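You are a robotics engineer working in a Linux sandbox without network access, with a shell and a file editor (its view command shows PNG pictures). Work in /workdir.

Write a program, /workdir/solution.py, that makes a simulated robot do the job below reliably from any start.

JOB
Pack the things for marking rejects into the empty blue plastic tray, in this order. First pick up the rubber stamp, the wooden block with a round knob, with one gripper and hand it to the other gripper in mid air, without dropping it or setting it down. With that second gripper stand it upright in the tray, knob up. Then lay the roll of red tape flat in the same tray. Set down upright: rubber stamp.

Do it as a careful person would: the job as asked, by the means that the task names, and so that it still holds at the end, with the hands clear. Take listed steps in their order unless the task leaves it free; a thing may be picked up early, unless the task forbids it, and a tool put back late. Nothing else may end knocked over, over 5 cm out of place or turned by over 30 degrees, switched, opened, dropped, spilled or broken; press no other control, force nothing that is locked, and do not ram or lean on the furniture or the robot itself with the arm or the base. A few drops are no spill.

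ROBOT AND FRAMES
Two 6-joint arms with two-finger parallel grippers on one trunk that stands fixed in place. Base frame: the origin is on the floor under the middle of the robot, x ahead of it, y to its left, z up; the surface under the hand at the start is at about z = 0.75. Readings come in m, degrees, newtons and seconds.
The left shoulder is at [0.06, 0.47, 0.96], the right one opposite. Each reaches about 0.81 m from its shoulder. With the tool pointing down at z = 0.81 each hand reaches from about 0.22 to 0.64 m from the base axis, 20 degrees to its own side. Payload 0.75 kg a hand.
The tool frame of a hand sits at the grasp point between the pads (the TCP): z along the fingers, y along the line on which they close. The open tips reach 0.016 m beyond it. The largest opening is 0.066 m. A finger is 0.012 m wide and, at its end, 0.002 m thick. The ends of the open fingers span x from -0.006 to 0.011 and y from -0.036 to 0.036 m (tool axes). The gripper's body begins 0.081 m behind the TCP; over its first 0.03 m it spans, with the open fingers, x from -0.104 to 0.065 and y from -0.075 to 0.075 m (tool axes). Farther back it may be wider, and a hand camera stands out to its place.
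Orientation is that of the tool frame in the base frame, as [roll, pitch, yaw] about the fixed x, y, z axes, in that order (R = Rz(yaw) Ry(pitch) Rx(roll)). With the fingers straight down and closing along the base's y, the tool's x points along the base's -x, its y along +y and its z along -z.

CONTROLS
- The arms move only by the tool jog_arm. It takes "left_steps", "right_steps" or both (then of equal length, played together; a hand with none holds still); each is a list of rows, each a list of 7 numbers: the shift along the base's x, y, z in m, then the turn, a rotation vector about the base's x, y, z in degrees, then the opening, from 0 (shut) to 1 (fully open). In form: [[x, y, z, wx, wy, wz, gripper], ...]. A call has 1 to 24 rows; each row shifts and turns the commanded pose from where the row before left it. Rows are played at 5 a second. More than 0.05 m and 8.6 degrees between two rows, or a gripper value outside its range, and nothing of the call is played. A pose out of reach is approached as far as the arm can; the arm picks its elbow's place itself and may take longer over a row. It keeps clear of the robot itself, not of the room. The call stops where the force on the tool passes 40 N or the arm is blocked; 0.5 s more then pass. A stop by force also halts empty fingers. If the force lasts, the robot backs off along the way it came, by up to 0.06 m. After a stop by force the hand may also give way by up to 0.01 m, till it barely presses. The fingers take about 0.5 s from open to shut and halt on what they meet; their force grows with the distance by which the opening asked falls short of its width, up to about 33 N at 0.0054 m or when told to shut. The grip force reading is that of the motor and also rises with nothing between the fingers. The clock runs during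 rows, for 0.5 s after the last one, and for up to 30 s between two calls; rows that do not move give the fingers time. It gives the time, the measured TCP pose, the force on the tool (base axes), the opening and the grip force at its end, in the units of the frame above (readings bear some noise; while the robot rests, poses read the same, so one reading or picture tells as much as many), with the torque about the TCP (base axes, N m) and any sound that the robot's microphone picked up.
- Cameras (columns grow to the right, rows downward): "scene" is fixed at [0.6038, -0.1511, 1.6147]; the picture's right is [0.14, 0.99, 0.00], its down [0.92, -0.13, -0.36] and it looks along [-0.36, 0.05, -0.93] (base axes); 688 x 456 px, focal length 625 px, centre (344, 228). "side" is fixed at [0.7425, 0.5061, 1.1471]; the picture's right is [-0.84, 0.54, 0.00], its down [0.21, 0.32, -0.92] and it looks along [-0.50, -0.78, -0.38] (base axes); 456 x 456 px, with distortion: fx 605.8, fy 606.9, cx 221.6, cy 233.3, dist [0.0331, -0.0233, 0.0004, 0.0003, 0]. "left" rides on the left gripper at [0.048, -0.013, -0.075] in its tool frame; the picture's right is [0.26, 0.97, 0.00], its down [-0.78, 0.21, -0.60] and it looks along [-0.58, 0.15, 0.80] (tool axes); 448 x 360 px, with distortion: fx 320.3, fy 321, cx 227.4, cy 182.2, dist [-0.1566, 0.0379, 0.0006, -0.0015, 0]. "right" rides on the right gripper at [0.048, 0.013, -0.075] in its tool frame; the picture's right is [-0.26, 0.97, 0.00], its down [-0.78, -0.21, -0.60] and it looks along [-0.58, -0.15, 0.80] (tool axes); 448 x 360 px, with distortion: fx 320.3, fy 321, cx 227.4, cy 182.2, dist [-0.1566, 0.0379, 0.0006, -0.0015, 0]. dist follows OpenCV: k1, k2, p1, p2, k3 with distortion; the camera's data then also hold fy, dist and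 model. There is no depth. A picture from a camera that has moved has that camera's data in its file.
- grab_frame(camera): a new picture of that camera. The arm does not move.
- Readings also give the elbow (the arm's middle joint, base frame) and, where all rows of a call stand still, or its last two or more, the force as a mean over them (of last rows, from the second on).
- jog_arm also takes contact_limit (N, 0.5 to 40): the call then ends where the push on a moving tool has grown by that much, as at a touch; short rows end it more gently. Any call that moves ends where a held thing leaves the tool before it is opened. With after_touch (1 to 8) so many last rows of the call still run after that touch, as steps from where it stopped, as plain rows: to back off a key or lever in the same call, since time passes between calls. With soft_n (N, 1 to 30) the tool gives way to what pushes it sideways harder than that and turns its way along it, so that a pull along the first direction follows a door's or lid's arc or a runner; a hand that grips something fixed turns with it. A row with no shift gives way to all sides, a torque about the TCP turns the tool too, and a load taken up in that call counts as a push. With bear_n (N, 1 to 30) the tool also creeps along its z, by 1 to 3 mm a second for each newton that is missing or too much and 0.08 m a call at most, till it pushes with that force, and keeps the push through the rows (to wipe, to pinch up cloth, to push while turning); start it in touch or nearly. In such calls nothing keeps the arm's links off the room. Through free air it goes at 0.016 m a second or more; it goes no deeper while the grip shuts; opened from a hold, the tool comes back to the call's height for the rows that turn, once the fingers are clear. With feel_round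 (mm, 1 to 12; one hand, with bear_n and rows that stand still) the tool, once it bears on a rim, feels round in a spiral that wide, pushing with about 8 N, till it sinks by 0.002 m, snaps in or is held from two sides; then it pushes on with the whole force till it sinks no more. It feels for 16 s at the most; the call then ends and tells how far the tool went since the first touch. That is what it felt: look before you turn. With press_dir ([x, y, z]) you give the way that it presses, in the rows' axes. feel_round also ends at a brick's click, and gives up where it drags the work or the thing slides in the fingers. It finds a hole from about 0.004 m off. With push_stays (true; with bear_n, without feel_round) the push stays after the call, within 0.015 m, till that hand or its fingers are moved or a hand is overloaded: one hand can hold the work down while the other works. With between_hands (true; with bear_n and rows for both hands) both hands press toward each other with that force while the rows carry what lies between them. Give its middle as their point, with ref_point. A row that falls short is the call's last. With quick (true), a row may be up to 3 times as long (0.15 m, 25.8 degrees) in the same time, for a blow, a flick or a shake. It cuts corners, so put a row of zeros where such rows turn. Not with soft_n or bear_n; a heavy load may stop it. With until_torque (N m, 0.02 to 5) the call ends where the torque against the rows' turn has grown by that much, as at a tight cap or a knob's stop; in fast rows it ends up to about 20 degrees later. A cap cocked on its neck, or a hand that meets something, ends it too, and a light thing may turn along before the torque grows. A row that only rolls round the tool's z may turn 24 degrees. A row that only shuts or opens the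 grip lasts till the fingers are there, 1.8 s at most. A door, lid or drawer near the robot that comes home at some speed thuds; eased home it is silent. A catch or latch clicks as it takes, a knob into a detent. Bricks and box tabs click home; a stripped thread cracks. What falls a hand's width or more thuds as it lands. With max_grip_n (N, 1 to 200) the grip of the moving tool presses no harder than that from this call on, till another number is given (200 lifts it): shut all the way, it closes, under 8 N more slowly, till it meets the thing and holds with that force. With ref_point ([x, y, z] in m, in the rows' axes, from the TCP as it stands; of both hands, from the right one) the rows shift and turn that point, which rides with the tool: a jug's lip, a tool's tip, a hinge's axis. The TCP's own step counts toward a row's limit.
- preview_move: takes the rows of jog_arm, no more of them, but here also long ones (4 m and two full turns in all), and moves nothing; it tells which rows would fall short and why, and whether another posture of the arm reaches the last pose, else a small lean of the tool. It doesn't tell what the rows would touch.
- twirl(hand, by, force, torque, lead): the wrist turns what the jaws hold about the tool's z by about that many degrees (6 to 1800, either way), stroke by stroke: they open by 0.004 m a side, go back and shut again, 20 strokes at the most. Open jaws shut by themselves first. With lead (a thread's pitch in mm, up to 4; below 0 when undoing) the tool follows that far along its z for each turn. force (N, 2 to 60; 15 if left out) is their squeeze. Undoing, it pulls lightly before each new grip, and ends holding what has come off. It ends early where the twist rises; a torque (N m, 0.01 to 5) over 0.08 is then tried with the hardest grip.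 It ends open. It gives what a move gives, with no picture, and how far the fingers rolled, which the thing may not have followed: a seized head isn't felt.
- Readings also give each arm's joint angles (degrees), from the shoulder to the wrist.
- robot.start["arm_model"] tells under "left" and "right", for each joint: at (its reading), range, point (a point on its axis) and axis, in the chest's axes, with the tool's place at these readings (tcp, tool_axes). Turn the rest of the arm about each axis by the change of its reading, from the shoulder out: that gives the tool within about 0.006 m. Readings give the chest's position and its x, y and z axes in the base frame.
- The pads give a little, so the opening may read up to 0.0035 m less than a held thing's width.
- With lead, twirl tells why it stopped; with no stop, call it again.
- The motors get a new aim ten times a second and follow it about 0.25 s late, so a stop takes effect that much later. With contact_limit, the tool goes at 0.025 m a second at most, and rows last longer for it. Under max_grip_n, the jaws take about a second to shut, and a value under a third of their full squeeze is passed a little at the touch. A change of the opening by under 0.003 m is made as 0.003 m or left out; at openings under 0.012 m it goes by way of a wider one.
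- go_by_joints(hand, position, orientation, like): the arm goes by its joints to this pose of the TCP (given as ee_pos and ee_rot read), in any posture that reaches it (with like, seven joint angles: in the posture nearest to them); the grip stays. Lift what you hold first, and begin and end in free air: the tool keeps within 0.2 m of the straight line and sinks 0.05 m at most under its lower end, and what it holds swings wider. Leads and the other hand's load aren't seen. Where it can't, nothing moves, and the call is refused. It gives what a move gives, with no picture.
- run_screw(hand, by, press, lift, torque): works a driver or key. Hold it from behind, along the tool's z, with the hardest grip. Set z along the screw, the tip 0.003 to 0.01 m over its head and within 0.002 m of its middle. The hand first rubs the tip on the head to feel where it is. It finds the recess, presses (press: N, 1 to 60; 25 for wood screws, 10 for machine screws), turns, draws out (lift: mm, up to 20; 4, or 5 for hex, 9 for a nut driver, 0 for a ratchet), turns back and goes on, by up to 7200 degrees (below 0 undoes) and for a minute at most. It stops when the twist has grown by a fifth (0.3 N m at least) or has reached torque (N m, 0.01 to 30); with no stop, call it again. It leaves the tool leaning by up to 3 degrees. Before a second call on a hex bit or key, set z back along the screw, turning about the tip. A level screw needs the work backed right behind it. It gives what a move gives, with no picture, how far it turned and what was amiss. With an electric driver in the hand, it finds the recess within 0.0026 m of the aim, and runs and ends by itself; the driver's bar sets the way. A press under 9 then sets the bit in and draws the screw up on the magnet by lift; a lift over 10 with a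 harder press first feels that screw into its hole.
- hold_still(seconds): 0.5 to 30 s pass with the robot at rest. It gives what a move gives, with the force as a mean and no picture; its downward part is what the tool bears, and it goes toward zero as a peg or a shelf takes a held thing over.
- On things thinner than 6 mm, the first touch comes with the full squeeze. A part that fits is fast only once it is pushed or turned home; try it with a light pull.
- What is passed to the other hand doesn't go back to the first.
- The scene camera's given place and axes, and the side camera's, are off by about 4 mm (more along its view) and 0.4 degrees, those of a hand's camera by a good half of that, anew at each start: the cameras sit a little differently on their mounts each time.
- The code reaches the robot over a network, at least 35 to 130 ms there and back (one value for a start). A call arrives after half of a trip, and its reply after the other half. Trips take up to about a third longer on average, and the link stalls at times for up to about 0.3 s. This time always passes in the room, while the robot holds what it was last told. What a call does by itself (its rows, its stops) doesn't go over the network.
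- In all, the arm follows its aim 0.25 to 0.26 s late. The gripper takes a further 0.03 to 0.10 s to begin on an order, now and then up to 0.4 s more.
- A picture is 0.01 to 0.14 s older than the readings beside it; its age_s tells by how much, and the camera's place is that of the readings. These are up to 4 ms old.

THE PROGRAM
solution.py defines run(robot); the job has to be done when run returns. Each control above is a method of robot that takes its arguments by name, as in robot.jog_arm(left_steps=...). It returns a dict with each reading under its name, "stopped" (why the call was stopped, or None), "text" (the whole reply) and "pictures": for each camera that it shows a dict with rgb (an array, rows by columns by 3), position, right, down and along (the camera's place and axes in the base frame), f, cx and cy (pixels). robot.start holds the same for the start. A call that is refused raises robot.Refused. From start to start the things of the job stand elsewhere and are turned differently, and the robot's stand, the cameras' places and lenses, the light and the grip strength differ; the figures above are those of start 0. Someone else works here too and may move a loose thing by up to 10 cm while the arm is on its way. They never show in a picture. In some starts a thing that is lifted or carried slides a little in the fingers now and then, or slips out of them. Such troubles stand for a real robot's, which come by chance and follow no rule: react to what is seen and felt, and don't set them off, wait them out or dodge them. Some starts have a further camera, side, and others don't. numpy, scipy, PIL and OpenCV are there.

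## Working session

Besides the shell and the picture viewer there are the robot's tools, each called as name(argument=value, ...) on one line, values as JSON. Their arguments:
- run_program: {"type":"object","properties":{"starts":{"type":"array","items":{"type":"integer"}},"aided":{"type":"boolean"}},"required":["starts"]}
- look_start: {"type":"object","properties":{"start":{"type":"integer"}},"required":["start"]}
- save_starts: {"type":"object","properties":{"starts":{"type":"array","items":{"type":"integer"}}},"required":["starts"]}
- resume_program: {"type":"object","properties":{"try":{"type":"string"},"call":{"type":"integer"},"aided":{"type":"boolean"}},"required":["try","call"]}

Start 0 reads:
clock: 0.0
left_ee_pos: [0.2858, 0.0514, 1.0559]
left_ee_rot: [179.3, -0.4, -179.9]
left_ft_force: [0.6, 0.1, 0.1]
left_torque: [0.03, 0.07, -0.01]
left_opening: 0.066
left_grip_force: 0.1
left_joint angles: [61.6, 25.4, 0.0, 55.0, 0.0, 100.4, 61.7]
left_elbow: [0.1468, 0.3089, 1.205]
right_ee_pos: [0.3905, -0.3262, 0.9916]
right_ee_rot: [-180.0, -0.6, -179.9]
right_ft_force: [-0.1, 0.1, -0.5]
right_torque: [0.0, 0.04, 0.01]
right_opening: 0.066
right_grip_force: 0.0
right_joint angles: [23.4, 2.0, 0.0, 100.8, 0.2, 77.8, 23.3]
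right_elbow: [0.1239, -0.442, 1.258]
chest position: [-0.0, 0.0, 0.9599]
chest axes: [[1.0, 0.0, 0.0], [0.0, 1.0, 0.0], [0.0, 0.0, 1.0]]
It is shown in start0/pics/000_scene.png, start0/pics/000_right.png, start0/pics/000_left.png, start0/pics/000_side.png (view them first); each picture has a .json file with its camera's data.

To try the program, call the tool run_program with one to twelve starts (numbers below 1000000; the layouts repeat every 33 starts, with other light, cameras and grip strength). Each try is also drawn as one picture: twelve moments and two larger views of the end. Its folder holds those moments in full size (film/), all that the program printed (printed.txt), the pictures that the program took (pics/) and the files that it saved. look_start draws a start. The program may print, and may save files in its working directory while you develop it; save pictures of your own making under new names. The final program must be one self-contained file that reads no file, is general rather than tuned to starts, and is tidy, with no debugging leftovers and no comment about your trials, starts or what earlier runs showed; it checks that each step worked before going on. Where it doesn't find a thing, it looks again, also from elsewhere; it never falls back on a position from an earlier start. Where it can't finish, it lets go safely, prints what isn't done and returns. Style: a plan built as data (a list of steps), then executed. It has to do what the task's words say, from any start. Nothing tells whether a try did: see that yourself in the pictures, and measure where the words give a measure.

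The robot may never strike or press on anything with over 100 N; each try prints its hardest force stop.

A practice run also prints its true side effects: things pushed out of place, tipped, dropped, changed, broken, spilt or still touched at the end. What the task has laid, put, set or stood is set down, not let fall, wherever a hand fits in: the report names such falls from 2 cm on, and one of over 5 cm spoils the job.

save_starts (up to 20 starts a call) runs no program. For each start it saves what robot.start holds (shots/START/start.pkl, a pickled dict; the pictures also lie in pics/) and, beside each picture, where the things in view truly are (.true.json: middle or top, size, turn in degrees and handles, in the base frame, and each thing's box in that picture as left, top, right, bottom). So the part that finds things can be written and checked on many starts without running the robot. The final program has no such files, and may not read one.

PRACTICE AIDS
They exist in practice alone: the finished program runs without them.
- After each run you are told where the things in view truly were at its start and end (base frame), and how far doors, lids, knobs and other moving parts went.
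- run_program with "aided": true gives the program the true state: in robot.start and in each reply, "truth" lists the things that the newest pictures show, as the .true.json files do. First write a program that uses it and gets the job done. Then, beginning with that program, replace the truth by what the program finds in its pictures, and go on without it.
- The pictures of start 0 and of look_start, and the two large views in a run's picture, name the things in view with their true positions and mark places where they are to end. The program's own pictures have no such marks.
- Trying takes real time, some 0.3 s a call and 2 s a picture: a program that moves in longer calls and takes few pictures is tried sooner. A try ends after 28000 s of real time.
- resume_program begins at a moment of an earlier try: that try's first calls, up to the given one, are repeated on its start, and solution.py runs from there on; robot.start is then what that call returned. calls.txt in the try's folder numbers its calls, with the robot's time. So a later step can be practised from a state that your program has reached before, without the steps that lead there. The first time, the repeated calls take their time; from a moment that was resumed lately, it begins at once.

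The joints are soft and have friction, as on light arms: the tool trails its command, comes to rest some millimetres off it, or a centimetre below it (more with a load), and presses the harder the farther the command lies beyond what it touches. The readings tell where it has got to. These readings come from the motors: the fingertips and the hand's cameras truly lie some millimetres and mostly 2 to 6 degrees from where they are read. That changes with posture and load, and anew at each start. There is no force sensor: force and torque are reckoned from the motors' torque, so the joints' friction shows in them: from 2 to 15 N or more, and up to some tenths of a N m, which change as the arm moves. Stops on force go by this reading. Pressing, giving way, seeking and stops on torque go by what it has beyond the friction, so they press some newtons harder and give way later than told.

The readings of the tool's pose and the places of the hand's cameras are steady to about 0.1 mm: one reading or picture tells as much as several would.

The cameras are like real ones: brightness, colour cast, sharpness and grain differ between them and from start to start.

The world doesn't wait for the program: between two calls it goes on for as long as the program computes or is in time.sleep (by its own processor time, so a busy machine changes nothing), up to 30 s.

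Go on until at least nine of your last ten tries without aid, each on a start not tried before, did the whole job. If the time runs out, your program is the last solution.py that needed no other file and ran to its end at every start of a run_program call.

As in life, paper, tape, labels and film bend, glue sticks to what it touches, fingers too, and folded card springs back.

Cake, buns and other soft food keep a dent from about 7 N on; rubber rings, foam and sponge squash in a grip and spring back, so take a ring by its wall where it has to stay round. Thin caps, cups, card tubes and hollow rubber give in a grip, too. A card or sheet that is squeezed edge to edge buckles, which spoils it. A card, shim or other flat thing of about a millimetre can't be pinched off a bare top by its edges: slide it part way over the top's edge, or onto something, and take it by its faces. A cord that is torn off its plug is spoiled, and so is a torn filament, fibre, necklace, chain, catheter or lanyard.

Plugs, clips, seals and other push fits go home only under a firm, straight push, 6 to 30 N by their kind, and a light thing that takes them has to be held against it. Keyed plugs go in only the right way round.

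```bash
cd /workdir; ls -laR . | head -50; cat start0/pics/*.json; nproc; python3 -c "import numpy, scipy, cv2, sys; print(numpy.__version__, scipy.__version__, cv2.__version__, sys.version)"; pip list 2>/dev/null
```

```text
.:
total 16
drwxr-xr-x  4 agent agent 4096 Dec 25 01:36 .
drwxr-xr-x 22 root  root  4096 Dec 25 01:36 ..
drwxr-xr-x  2 agent agent 4096 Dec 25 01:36 pics
drwxr-xr-x  3 agent agent 4096 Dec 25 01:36 start0

./pics:
total 8
drwxr-xr-x 2 agent agent 4096 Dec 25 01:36 .
drwxr-xr-x 4 agent agent 4096 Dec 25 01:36 ..

./start0:
total 12
drwxr-xr-x 3 agent agent 4096 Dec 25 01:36 .
drwxr-xr-x 4 agent agent 4096 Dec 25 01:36 ..
drwxr-xr-x 2 agent agent 4096 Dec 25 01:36 pics

./start0/pics:
total 1220
drwxr-xr-x 2 agent agent   4096 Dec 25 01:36 .
drwxr-xr-x 3 agent agent   4096 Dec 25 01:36 ..
-rw-r--r-- 1 agent agent    276 Jan  1  1970 000_left.json
-rw-r--r-- 1 agent agent 235161 Jan  1  1970 000_left.png
-rw-r--r-- 1 agent agent    280 Jan  1  1970 000_right.json
-rw-r--r-- 1 agent agent 207750 Jan  1  1970 000_right.png
-rw-r--r-- 1 agent agent    197 Jan  1  1970 000_scene.json
-rw-r--r-- 1 agent agent 434084 Jan  1  1970 000_scene.png
-rw-r--r-- 1 agent agent    275 Jan  1  1970 000_side.json
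-rw-r--r-- 1 agent agent 341146 Jan  1  1970 000_side.png
{"position": [0.2385, 0.0376, 1.1301], "right": [-0.2567, 0.9664, 0.0117], "down": [0.7789, 0.1997, 0.5946], "along": [0.5723, 0.1617, -0.804], "f": 320.3, "cx": 227.4, "cy": 182.2, "fy": 321.0, "dist": [-0.1566, 0.0379, 0.0006, -0.0015, 0], "model": "radial", "age_s": 0.048}{"position": [0.3431, -0.3131, 1.0668], "right": [0.2554, 0.9668, -0.0046], "down": [0.7812, -0.2037, 0.5902], "along": [0.5696, -0.1544, -0.8073], "f": 320.3, "cx": 227.4, "cy": 182.2, "fy": 321.0, "dist": [-0.1566, 0.0379, 0.0006, -0.0015, 0], "model": "radial", "age_s": 0.048}{"position": [0.6038, -0.1511, 1.6147], "right": [0.1402, 0.9901, 0.0], "down": [0.9238, -0.1308, -0.3599], "along": [-0.3563, 0.0505, -0.933], "f": 624.8, "cx": 344.0, "cy": 228.0, "age_s": 0.049}{"position": [0.7425, 0.5061, 1.1471], "right": [-0.8419, 0.5396, 0.0], "down": [0.2058, 0.321, -0.9245], "along": [-0.4989, -0.7783, -0.3813], "f": 605.8, "cx": 221.6, "cy": 233.3, "fy": 606.9, "dist": [0.0331, -0.0233, 0.0004, 0.0003, 0], "model": "radial", "age_s": 0.072}2
2.3.5 1.16.1 4.12.0 3.13.15 (main, Aug  5 2026, 12:25:43) [GCC 15.3.0]
```

View /workdir/start0/pics/000_scene.png

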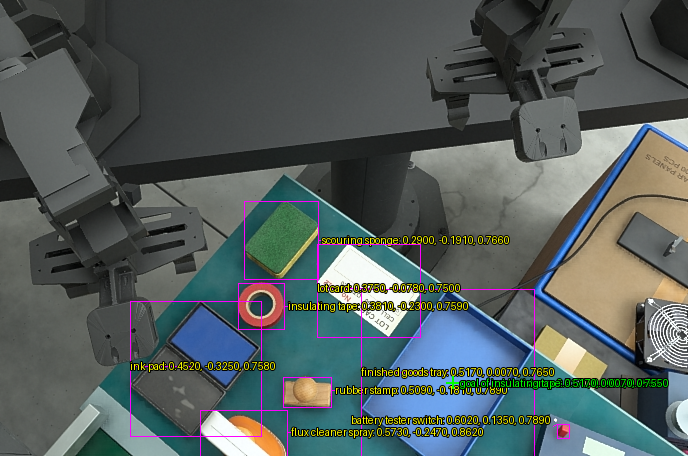

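View /workdir/start0/pics/000_right.png

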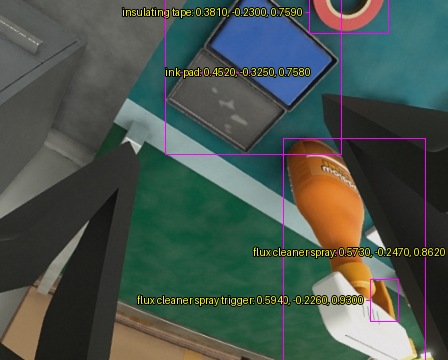

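View /workdir/start0/pics/000_left.png

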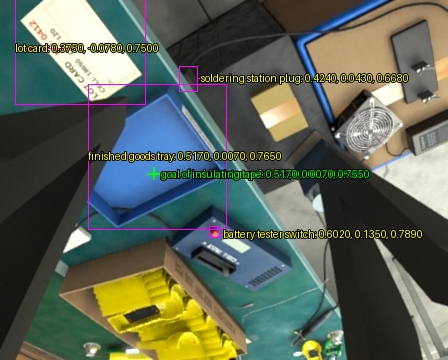

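View /workdir/start0/pics/000_side.png

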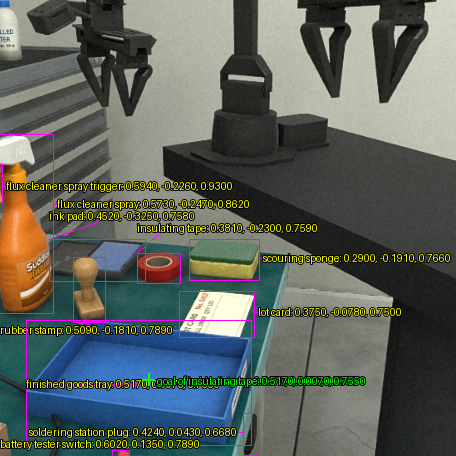

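save_starts(starts=[0,1,2,3,4,5,6,7,8,9,10,11,12,13,14,15,16,17,18,19])

```text
shots/0: start.pkl, pics/000_scene.true.json, pics/000_right.true.json, pics/000_left.true.json, pics/000_side.true.json
shots/1: start.pkl, pics/000_scene.true.json, pics/000_right.true.json, pics/000_left.true.json, pics/000_side.true.json
shots/2: start.pkl, pics/000_scene.true.json, pics/000_right.true.json, pics/000_left.true.json, pics/000_side.true.json
shots/3: start.pkl, pics/000_scene.true.json, pics/000_right.true.json, pics/000_left.true.json, pics/000_side.true.json
shots/4: start.pkl, pics/000_scene.true.json, pics/000_right.true.json, pics/000_left.true.json, pics/000_side.true.json
shots/5: start.pkl, pics/000_scene.true.json, pics/000_right.true.json, pics/000_left.true.json, pics/000_side.true.json
shots/6: start.pkl, pics/000_scene.true.json, pics/000_right.true.json, pics/000_left.true.json, pics/000_side.true.json
shots/7: start.pkl, pics/000_scene.true.json, pics/000_right.true.json, pics/000_left.true.json, pics/000_side.true.json
shots/8: start.pkl, pics/000_scene.true.json, pics/000_right.true.json, pics/000_left.true.json, pics/000_side.true.json
shots/9: start.pkl, pics/000_scene.true.json, pics/000_right.true.json, pics/000_left.true.json, pics/000_side.true.json
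shots/10: start.pkl, pics/000_scene.true.json, pics/000_right.true.json, pics/000_left.true.json, pics/000_side.true.json
shots/11: start.pkl, pics/000_scene.true.json, pics/000_right.true.json, pics/000_left.true.json, pics/000_side.true.json
shots/12: start.pkl, pics/000_scene.true.json, pics/000_right.true.json, pics/000_left.true.json, pics/000_side.true.json
shots/13: start.pkl, pics/000_scene.true.json, pics/000_right.true.json, pics/000_left.true.json, pics/000_side.true.json
shots/14: start.pkl, pics/000_scene.true.json, pics/000_right.true.json, pics/000_left.true.json, pics/000_side.true.json
shots/15: start.pkl, pics/000_scene.true.json, pics/000_right.true.json, pics/000_left.true.json, pics/000_side.true.json
shots/16: start.pkl, pics/000_scene.true.json, pics/000_right.true.json, pics/000_left.true.json, pics/000_side.true.json
shots/17: start.pkl, pics/000_scene.true.json, pics/000_right.true.json, pics/000_left.true.json, pics/000_side.true.json
shots/18: start.pkl, pics/000_scene.true.json, pics/000_right.true.json, pics/000_left.true.json, pics/000_side.true.json
shots/19: start.pkl, pics/000_scene.true.json, pics/000_right.true.json, pics/000_left.true.json, pics/000_side.true.json
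```

save_starts(starts=[20,21,22,23,24,25,26,27,28,29,30,31,32,33,34,35,36,37,38,39])

```text
shots/20: start.pkl, pics/000_scene.true.json, pics/000_right.true.json, pics/000_left.true.json, pics/000_side.true.json
shots/21: start.pkl, pics/000_scene.true.json, pics/000_right.true.json, pics/000_left.true.json, pics/000_side.true.json
shots/22: start.pkl, pics/000_scene.true.json, pics/000_right.true.json, pics/000_left.true.json, pics/000_side.true.json
shots/23: start.pkl, pics/000_scene.true.json, pics/000_right.true.json, pics/000_left.true.json, pics/000_side.true.json
shots/24: start.pkl, pics/000_scene.true.json, pics/000_right.true.json, pics/000_left.true.json, pics/000_side.true.json
shots/25: start.pkl, pics/000_scene.true.json, pics/000_right.true.json, pics/000_left.true.json, pics/000_side.true.json
shots/26: start.pkl, pics/000_scene.true.json, pics/000_right.true.json, pics/000_left.true.json, pics/000_side.true.json
shots/27: start.pkl, pics/000_scene.true.json, pics/000_right.true.json, pics/000_left.true.json, pics/000_side.true.json
shots/28: start.pkl, pics/000_scene.true.json, pics/000_right.true.json, pics/000_left.true.json, pics/000_side.true.json
shots/29: start.pkl, pics/000_scene.true.json, pics/000_right.true.json, pics/000_left.true.json, pics/000_side.true.json
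shots/30: start.pkl, pics/000_scene.true.json, pics/000_right.true.json, pics/000_left.true.json, pics/000_side.true.json
shots/31: start.pkl, pics/000_scene.true.json, pics/000_right.true.json, pics/000_left.true.json, pics/000_side.true.json
shots/32: start.pkl, pics/000_scene.true.json, pics/000_right.true.json, pics/000_left.true.json, pics/000_side.true.json
shots/33: start.pkl, pics/000_scene.true.json, pics/000_right.true.json, pics/000_left.true.json, pics/000_side.true.json
shots/34: start.pkl, pics/000_scene.true.json, pics/000_right.true.json, pics/000_left.true.json, pics/000_side.true.json
shots/35: start.pkl, pics/000_scene.true.json, pics/000_right.true.json, pics/000_left.true.json, pics/000_side.true.json
shots/36: start.pkl, pics/000_scene.true.json, pics/000_right.true.json, pics/000_left.true.json, pics/000_side.true.json
shots/37: start.pkl, pics/000_scene.true.json, pics/000_right.true.json, pics/000_left.true.json, pics/000_side.true.json
shots/38: start.pkl, pics/000_scene.true.json, pics/000_right.true.json, pics/000_left.true.json, pics/000_side.true.json
shots/39: start.pkl, pics/000_scene.true.json, pics/000_right.true.json, pics/000_left.true.json, pics/000_side.true.json
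```

```bash
cd /workdir; ls shots/0 shots/0/pics; cat shots/0/pics/000_scene.true.json; echo; python3 -c "
import pickle
d=pickle.load(open('shots/0/start.pkl','rb'))
for k,v in d.items():
    if k=='pictures':
        for c,p in v.items(): print(c,{a:(b if a!='rgb' else b.shape) for a,b in p.items()})
    else: print(k,repr(v))
"
```

```text
shots/0:
pics
start.pkl

shots/0/pics:
000_left.json
000_left.png
000_left.true.json
000_right.json
000_right.png
000_right.true.json
000_scene.json
000_scene.png
000_scene.true.json
000_side.json
000_side.png
000_side.true.json
{"time_s": 0.0, "things": [{"name": "rubber stamp", "centre": [0.509, -0.181, 0.789], "size": [0.062, 0.032, 0.078], "yaw": -101.0, "tilt": 0, "foot_top_z": [0.75, 0.828], "handles": [[0.509, -0.181, 0.811]], "box": [283, 377, 331, 407]}, {"name": "finished goods tray", "centre": [0.517, 0.007, 0.765], "size": [0.14, 0.2, 0.03], "yaw": -135.0, "tilt": 0, "foot_top_z": [0.75, 0.78], "box": [361, 289, 534, 456]}, {"name": "insulating tape", "centre": [0.381, -0.23, 0.759], "size": [0.062, 0.062, 0.019], "yaw": -47.0, "tilt": 0, "foot_top_z": [0.75, 0.769], "box": [238, 283, 284, 329]}, {"name": "flux cleaner spray trigger", "centre": [0.594, -0.226, 0.93], "handles": [[0.599, -0.221, 0.925]], "moves": "turns", "axis": [-0.71, 0.71, 0.0], "pivot": [0.591, -0.229, 0.953], "now": -0.0, "shut_open": [0.0, 20.0]}, {"name": "ink pad", "centre": [0.452, -0.325, 0.758], "size": [0.11, 0.144, 0.016], "yaw": -135.0, "tilt": 0, "foot_top_z": [0.75, 0.766], "box": [130, 301, 261, 436]}, {"name": "flux cleaner spray", "centre": [0.573, -0.247, 0.862], "size": [0.099, 0.052, 0.225], "yaw": -135.0, "tilt": 0, "foot_top_z": [0.75, 0.975], "box": [200, 410, 287, 456]}, {"name": "scouring sponge", "centre": [0.29, -0.191, 0.766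], "corners": [[0.3, -0.244, 0.779], [0.343, -0.201, 0.753], [0.279, -0.138, 0.753], [0.237, -0.18, 0.753]], "top_z": 0.782, "box": [244, 201, 318, 279]}, {"name": "lot card", "centre": [0.375, -0.078, 0.75], "size": [0.127, 0.076, 0.0], "yaw": -135.0, "tilt": 0, "foot_top_z": [0.75, 0.75], "box": [317, 244, 420, 337]}, {"name": "soldering station plug", "centre": [0.424, 0.043, 0.668], "size": [0.03, 0.047, 0.041], "yaw": -135.0, "tilt": 90, "foot_top_z": [0.645, 0.692]}, {"name": "battery tester switch", "centre": [0.602, 0.135, 0.789], "handles": [[0.601, 0.136, 0.793]], "moves": "turns", "axis": [0.5, 0.87, 0.0], "pivot": [0.606, 0.133, 0.78], "now": -24.0, "shut_open": [-24.0, 24.0], "box": [557, 424, 569, 438]}]}
stopped None
text 'clock: 0.0\nleft_ee_pos: [0.2858, 0.0514, 1.0559]\nleft_ee_rot: [179.3, -0.4, -179.9]\nleft_ft_force: [0.6, 0.1, 0.1]\nleft_torque: [0.03, 0.07, -0.01]\nleft_opening: 0.066\nleft_grip_force: 0.1\nleft_joint angles: [61.6, 25.4, 0.0, 55.0, 0.0, 100.4, 61.7]\nleft_elbow: [0.1468, 0.3089, 1.205]\nright_ee_pos: [0.3905, -0.3262, 0.9916]\nright_ee_rot: [-180.0, -0.6, -179.9]\nright_ft_force: [-0.1, 0.1, -0.5]\nright_torque: [0.0, 0.04, 0.01]\nright_opening: 0.066\nright_grip_force: 0.0\nright_joint angles: [23.4, 2.0, 0.0, 100.8, 0.2, 77.8, 23.3]\nright_elbow: [0.1239, -0.442, 1.258]\nchest position: [-0.0, 0.0, 0.9599]\nchest axes: [[1.0, 0.0, 0.0], [0.0, 1.0, 0.0], [0.0, 0.0, 1.0]]'
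clock 0.0
left_ee_pos [0.2858, 0.0514, 1.0559]
left_ee_rot [179.3, -0.4, -179.9]
left_ft_force [0.6, 0.1, 0.1]
left_torque [0.03, 0.07, -0.01]
left_opening 0.066
left_grip_force 0.1
left_joint angles [61.6, 25.4, 0.0, 55.0, 0.0, 100.4, 61.7]
left_elbow [0.1468, 0.3089, 1.205]
right_ee_pos [0.3905, -0.3262, 0.9916]
right_ee_rot [-180.0, -0.6, -179.9]
right_ft_force [-0.1, 0.1, -0.5]
right_torque [0.0, 0.04, 0.01]
right_opening 0.066
right_grip_force 0.0
right_joint angles [23.4, 2.0, 0.0, 100.8, 0.2, 77.8, 23.3]
right_elbow [0.1239, -0.442, 1.258]
chest position [-0.0, 0.0, 0.9599]
chest axes [[1.0, 0.0, 0.0], [0.0, 1.0, 0.0], [0.0, 0.0, 1.0]]
scene {'position': array([ 0.6038, -0.1511,  1.6147]), 'right': array([0.1402, 0.9901, 0.    ]), 'down': array([ 0.9238, -0.1308, -0.3599]), 'along': array([-0.3563,  0.0505, -0.933 ]), 'f': 624.8, 'cx': 344.0, 'cy': 228.0, 'age_s': 0.049, 'rgb': (456, 688, 3)}
right {'position': array([ 0.3431, -0.3131,  1.0668]), 'right': array([ 0.2554,  0.9668, -0.0046]), 'down': array([ 0.7812, -0.2037,  0.5902]), 'along': array([ 0.5696, -0.1544, -0.8073]), 'f': 320.3, 'cx': 227.4, 'cy': 182.2, 'fy': 321.0, 'dist': array([-0.1566,  0.0379,  0.0006, -0.0015,  0.    ]), 'model': 'radial', 'age_s': 0.048, 'rgb': (360, 448, 3)}
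left {'position': array([0.2385, 0.0376, 1.1301]), 'right': array([-0.2567,  0.9664,  0.0117]), 'down': array([0.7789, 0.1997, 0.5946]), 'along': array([ 0.5723,  0.1617, -0.804 ]), 'f': 320.3, 'cx': 227.4, 'cy': 182.2, 'fy': 321.0, 'dist': array([-0.1566,  0.0379,  0.0006, -0.0015,  0.    ]), 'model': 'radial', 'age_s': 0.048, 'rgb': (360, 448, 3)}
side {'position': array([0.7425, 0.5061, 1.1471]), 'right': array([-0.8419,  0.5396,  0.    ]), 'down': array([ 0.2058,  0.321 , -0.9245]), 'along': array([-0.4989, -0.7783, -0.3813]), 'f': 605.8, 'cx': 221.6, 'cy': 233.3, 'fy': 606.9, 'dist': array([ 0.0331, -0.0233,  0.0004,  0.0003,  0.    ]), 'model': 'radial', 'age_s': 0.072, 'rgb': (456, 456, 3)}
arm_model {'left': {'at': [61.64, 25.42, 0.0, 54.97, 0.04, 100.42, 61.67], 'range': [[-175.0, 175.0], [-104.0, 70.0], [0.0, 0.0], [2.0, 178.0], [-175.0, 175.0], [-105.0, 126.0], [-175.0, 175.0]], 'point': [[0.06, 0.47, -0.0481], [0.06, 0.47, 0.0], [0.06, 0.47, 0.0], [0.1467, 0.3094, 0.2454], [0.2404, 0.1358, 0.2788], [0.2872, 0.0491, 0.2955], [0.2864, 0.0503, 0.1908]], 'axis': [[0.0, 0.0, -1.0], [0.88, 0.475, 0.0], [0.0, 0.0, 0.0], [0.88, 0.475, 0.0], [-0.4683, 0.8676, -0.167], [0.88, 0.4749, -0.0007], [0.0073, -0.0121, 0.9999]], 'slides': [False, False, False, False, False, False, False], 'tcp': [0.2858, 0.0515, 0.0958], 'tool_axes': [[-1.0, -0.0013, 0.0065], [-0.0012, 0.9999, 0.0121], [-0.0065, 0.0121, -0.9999]]}, 'right': {'at': [23.43, 1.97, 0.0, 100.83, 0.21, 77.78, 23.26], 'range': [[-175.0, 175.0], [-104.0, 70.0], [0.0, 0.0], [2.0, 178.0], [-175.0, 175.0], [-105.0, 126.0], [-175.0, 175.0]], 'point': [[0.06, -0.47, -0.048], [0.06, -0.47, 0.0], [0.06, -0.47, 0.0], [0.1241, -0.4422, 0.2978], [0.303, -0.3647, 0.2535], [0.3925, -0.3259, 0.2313], [0.3914, -0.326, 0.1266]], 'axis':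 [[0.0, 0.0, 1.0], [-0.3976, 0.9176, 0.0], [0.0, 0.0, 0.0], [-0.3976, 0.9176, 0.0], [0.8948, 0.3877, -0.2215], [-0.3968, 0.9179, 0.0035], [-0.0107, -0.0008, -0.9999]], 'slides': [False, False, False, False, False, False, False], 'tcp': [0.3905, -0.3261, 0.0316], 'tool_axes': [[-1.0, -0.0014, 0.0099], [-0.0014, 1.0, -0.0008], [-0.0099, -0.0008, -1.0]]}}
```

```bash
cd /workdir; mkdir -p dev; cat > dev/mont.py <<'E'
import pickle,cv2,numpy as np,sys
def load(s): return pickle.load(open(f'/workdir/shots/{s}/start.pkl','rb'))
for k in range(0,36,9):
    ims=[]
    for s in range(k,k+9):
        im=load(s)['pictures']['scene']['rgb'][:,:,::-1].copy()
        im=cv2.resize(im,(688,456))
        cv2.putText(im,str(s),(5,30),0,1,(0,255,255),2)
        ims.append(im)
    cv2.imwrite(f'dev/m{k}.png',np.vstack([np.hstack(ims[i:i+3]) for i in (0,3,6)]))
E
python3 dev/mont.py
```

```text
(no output)
```

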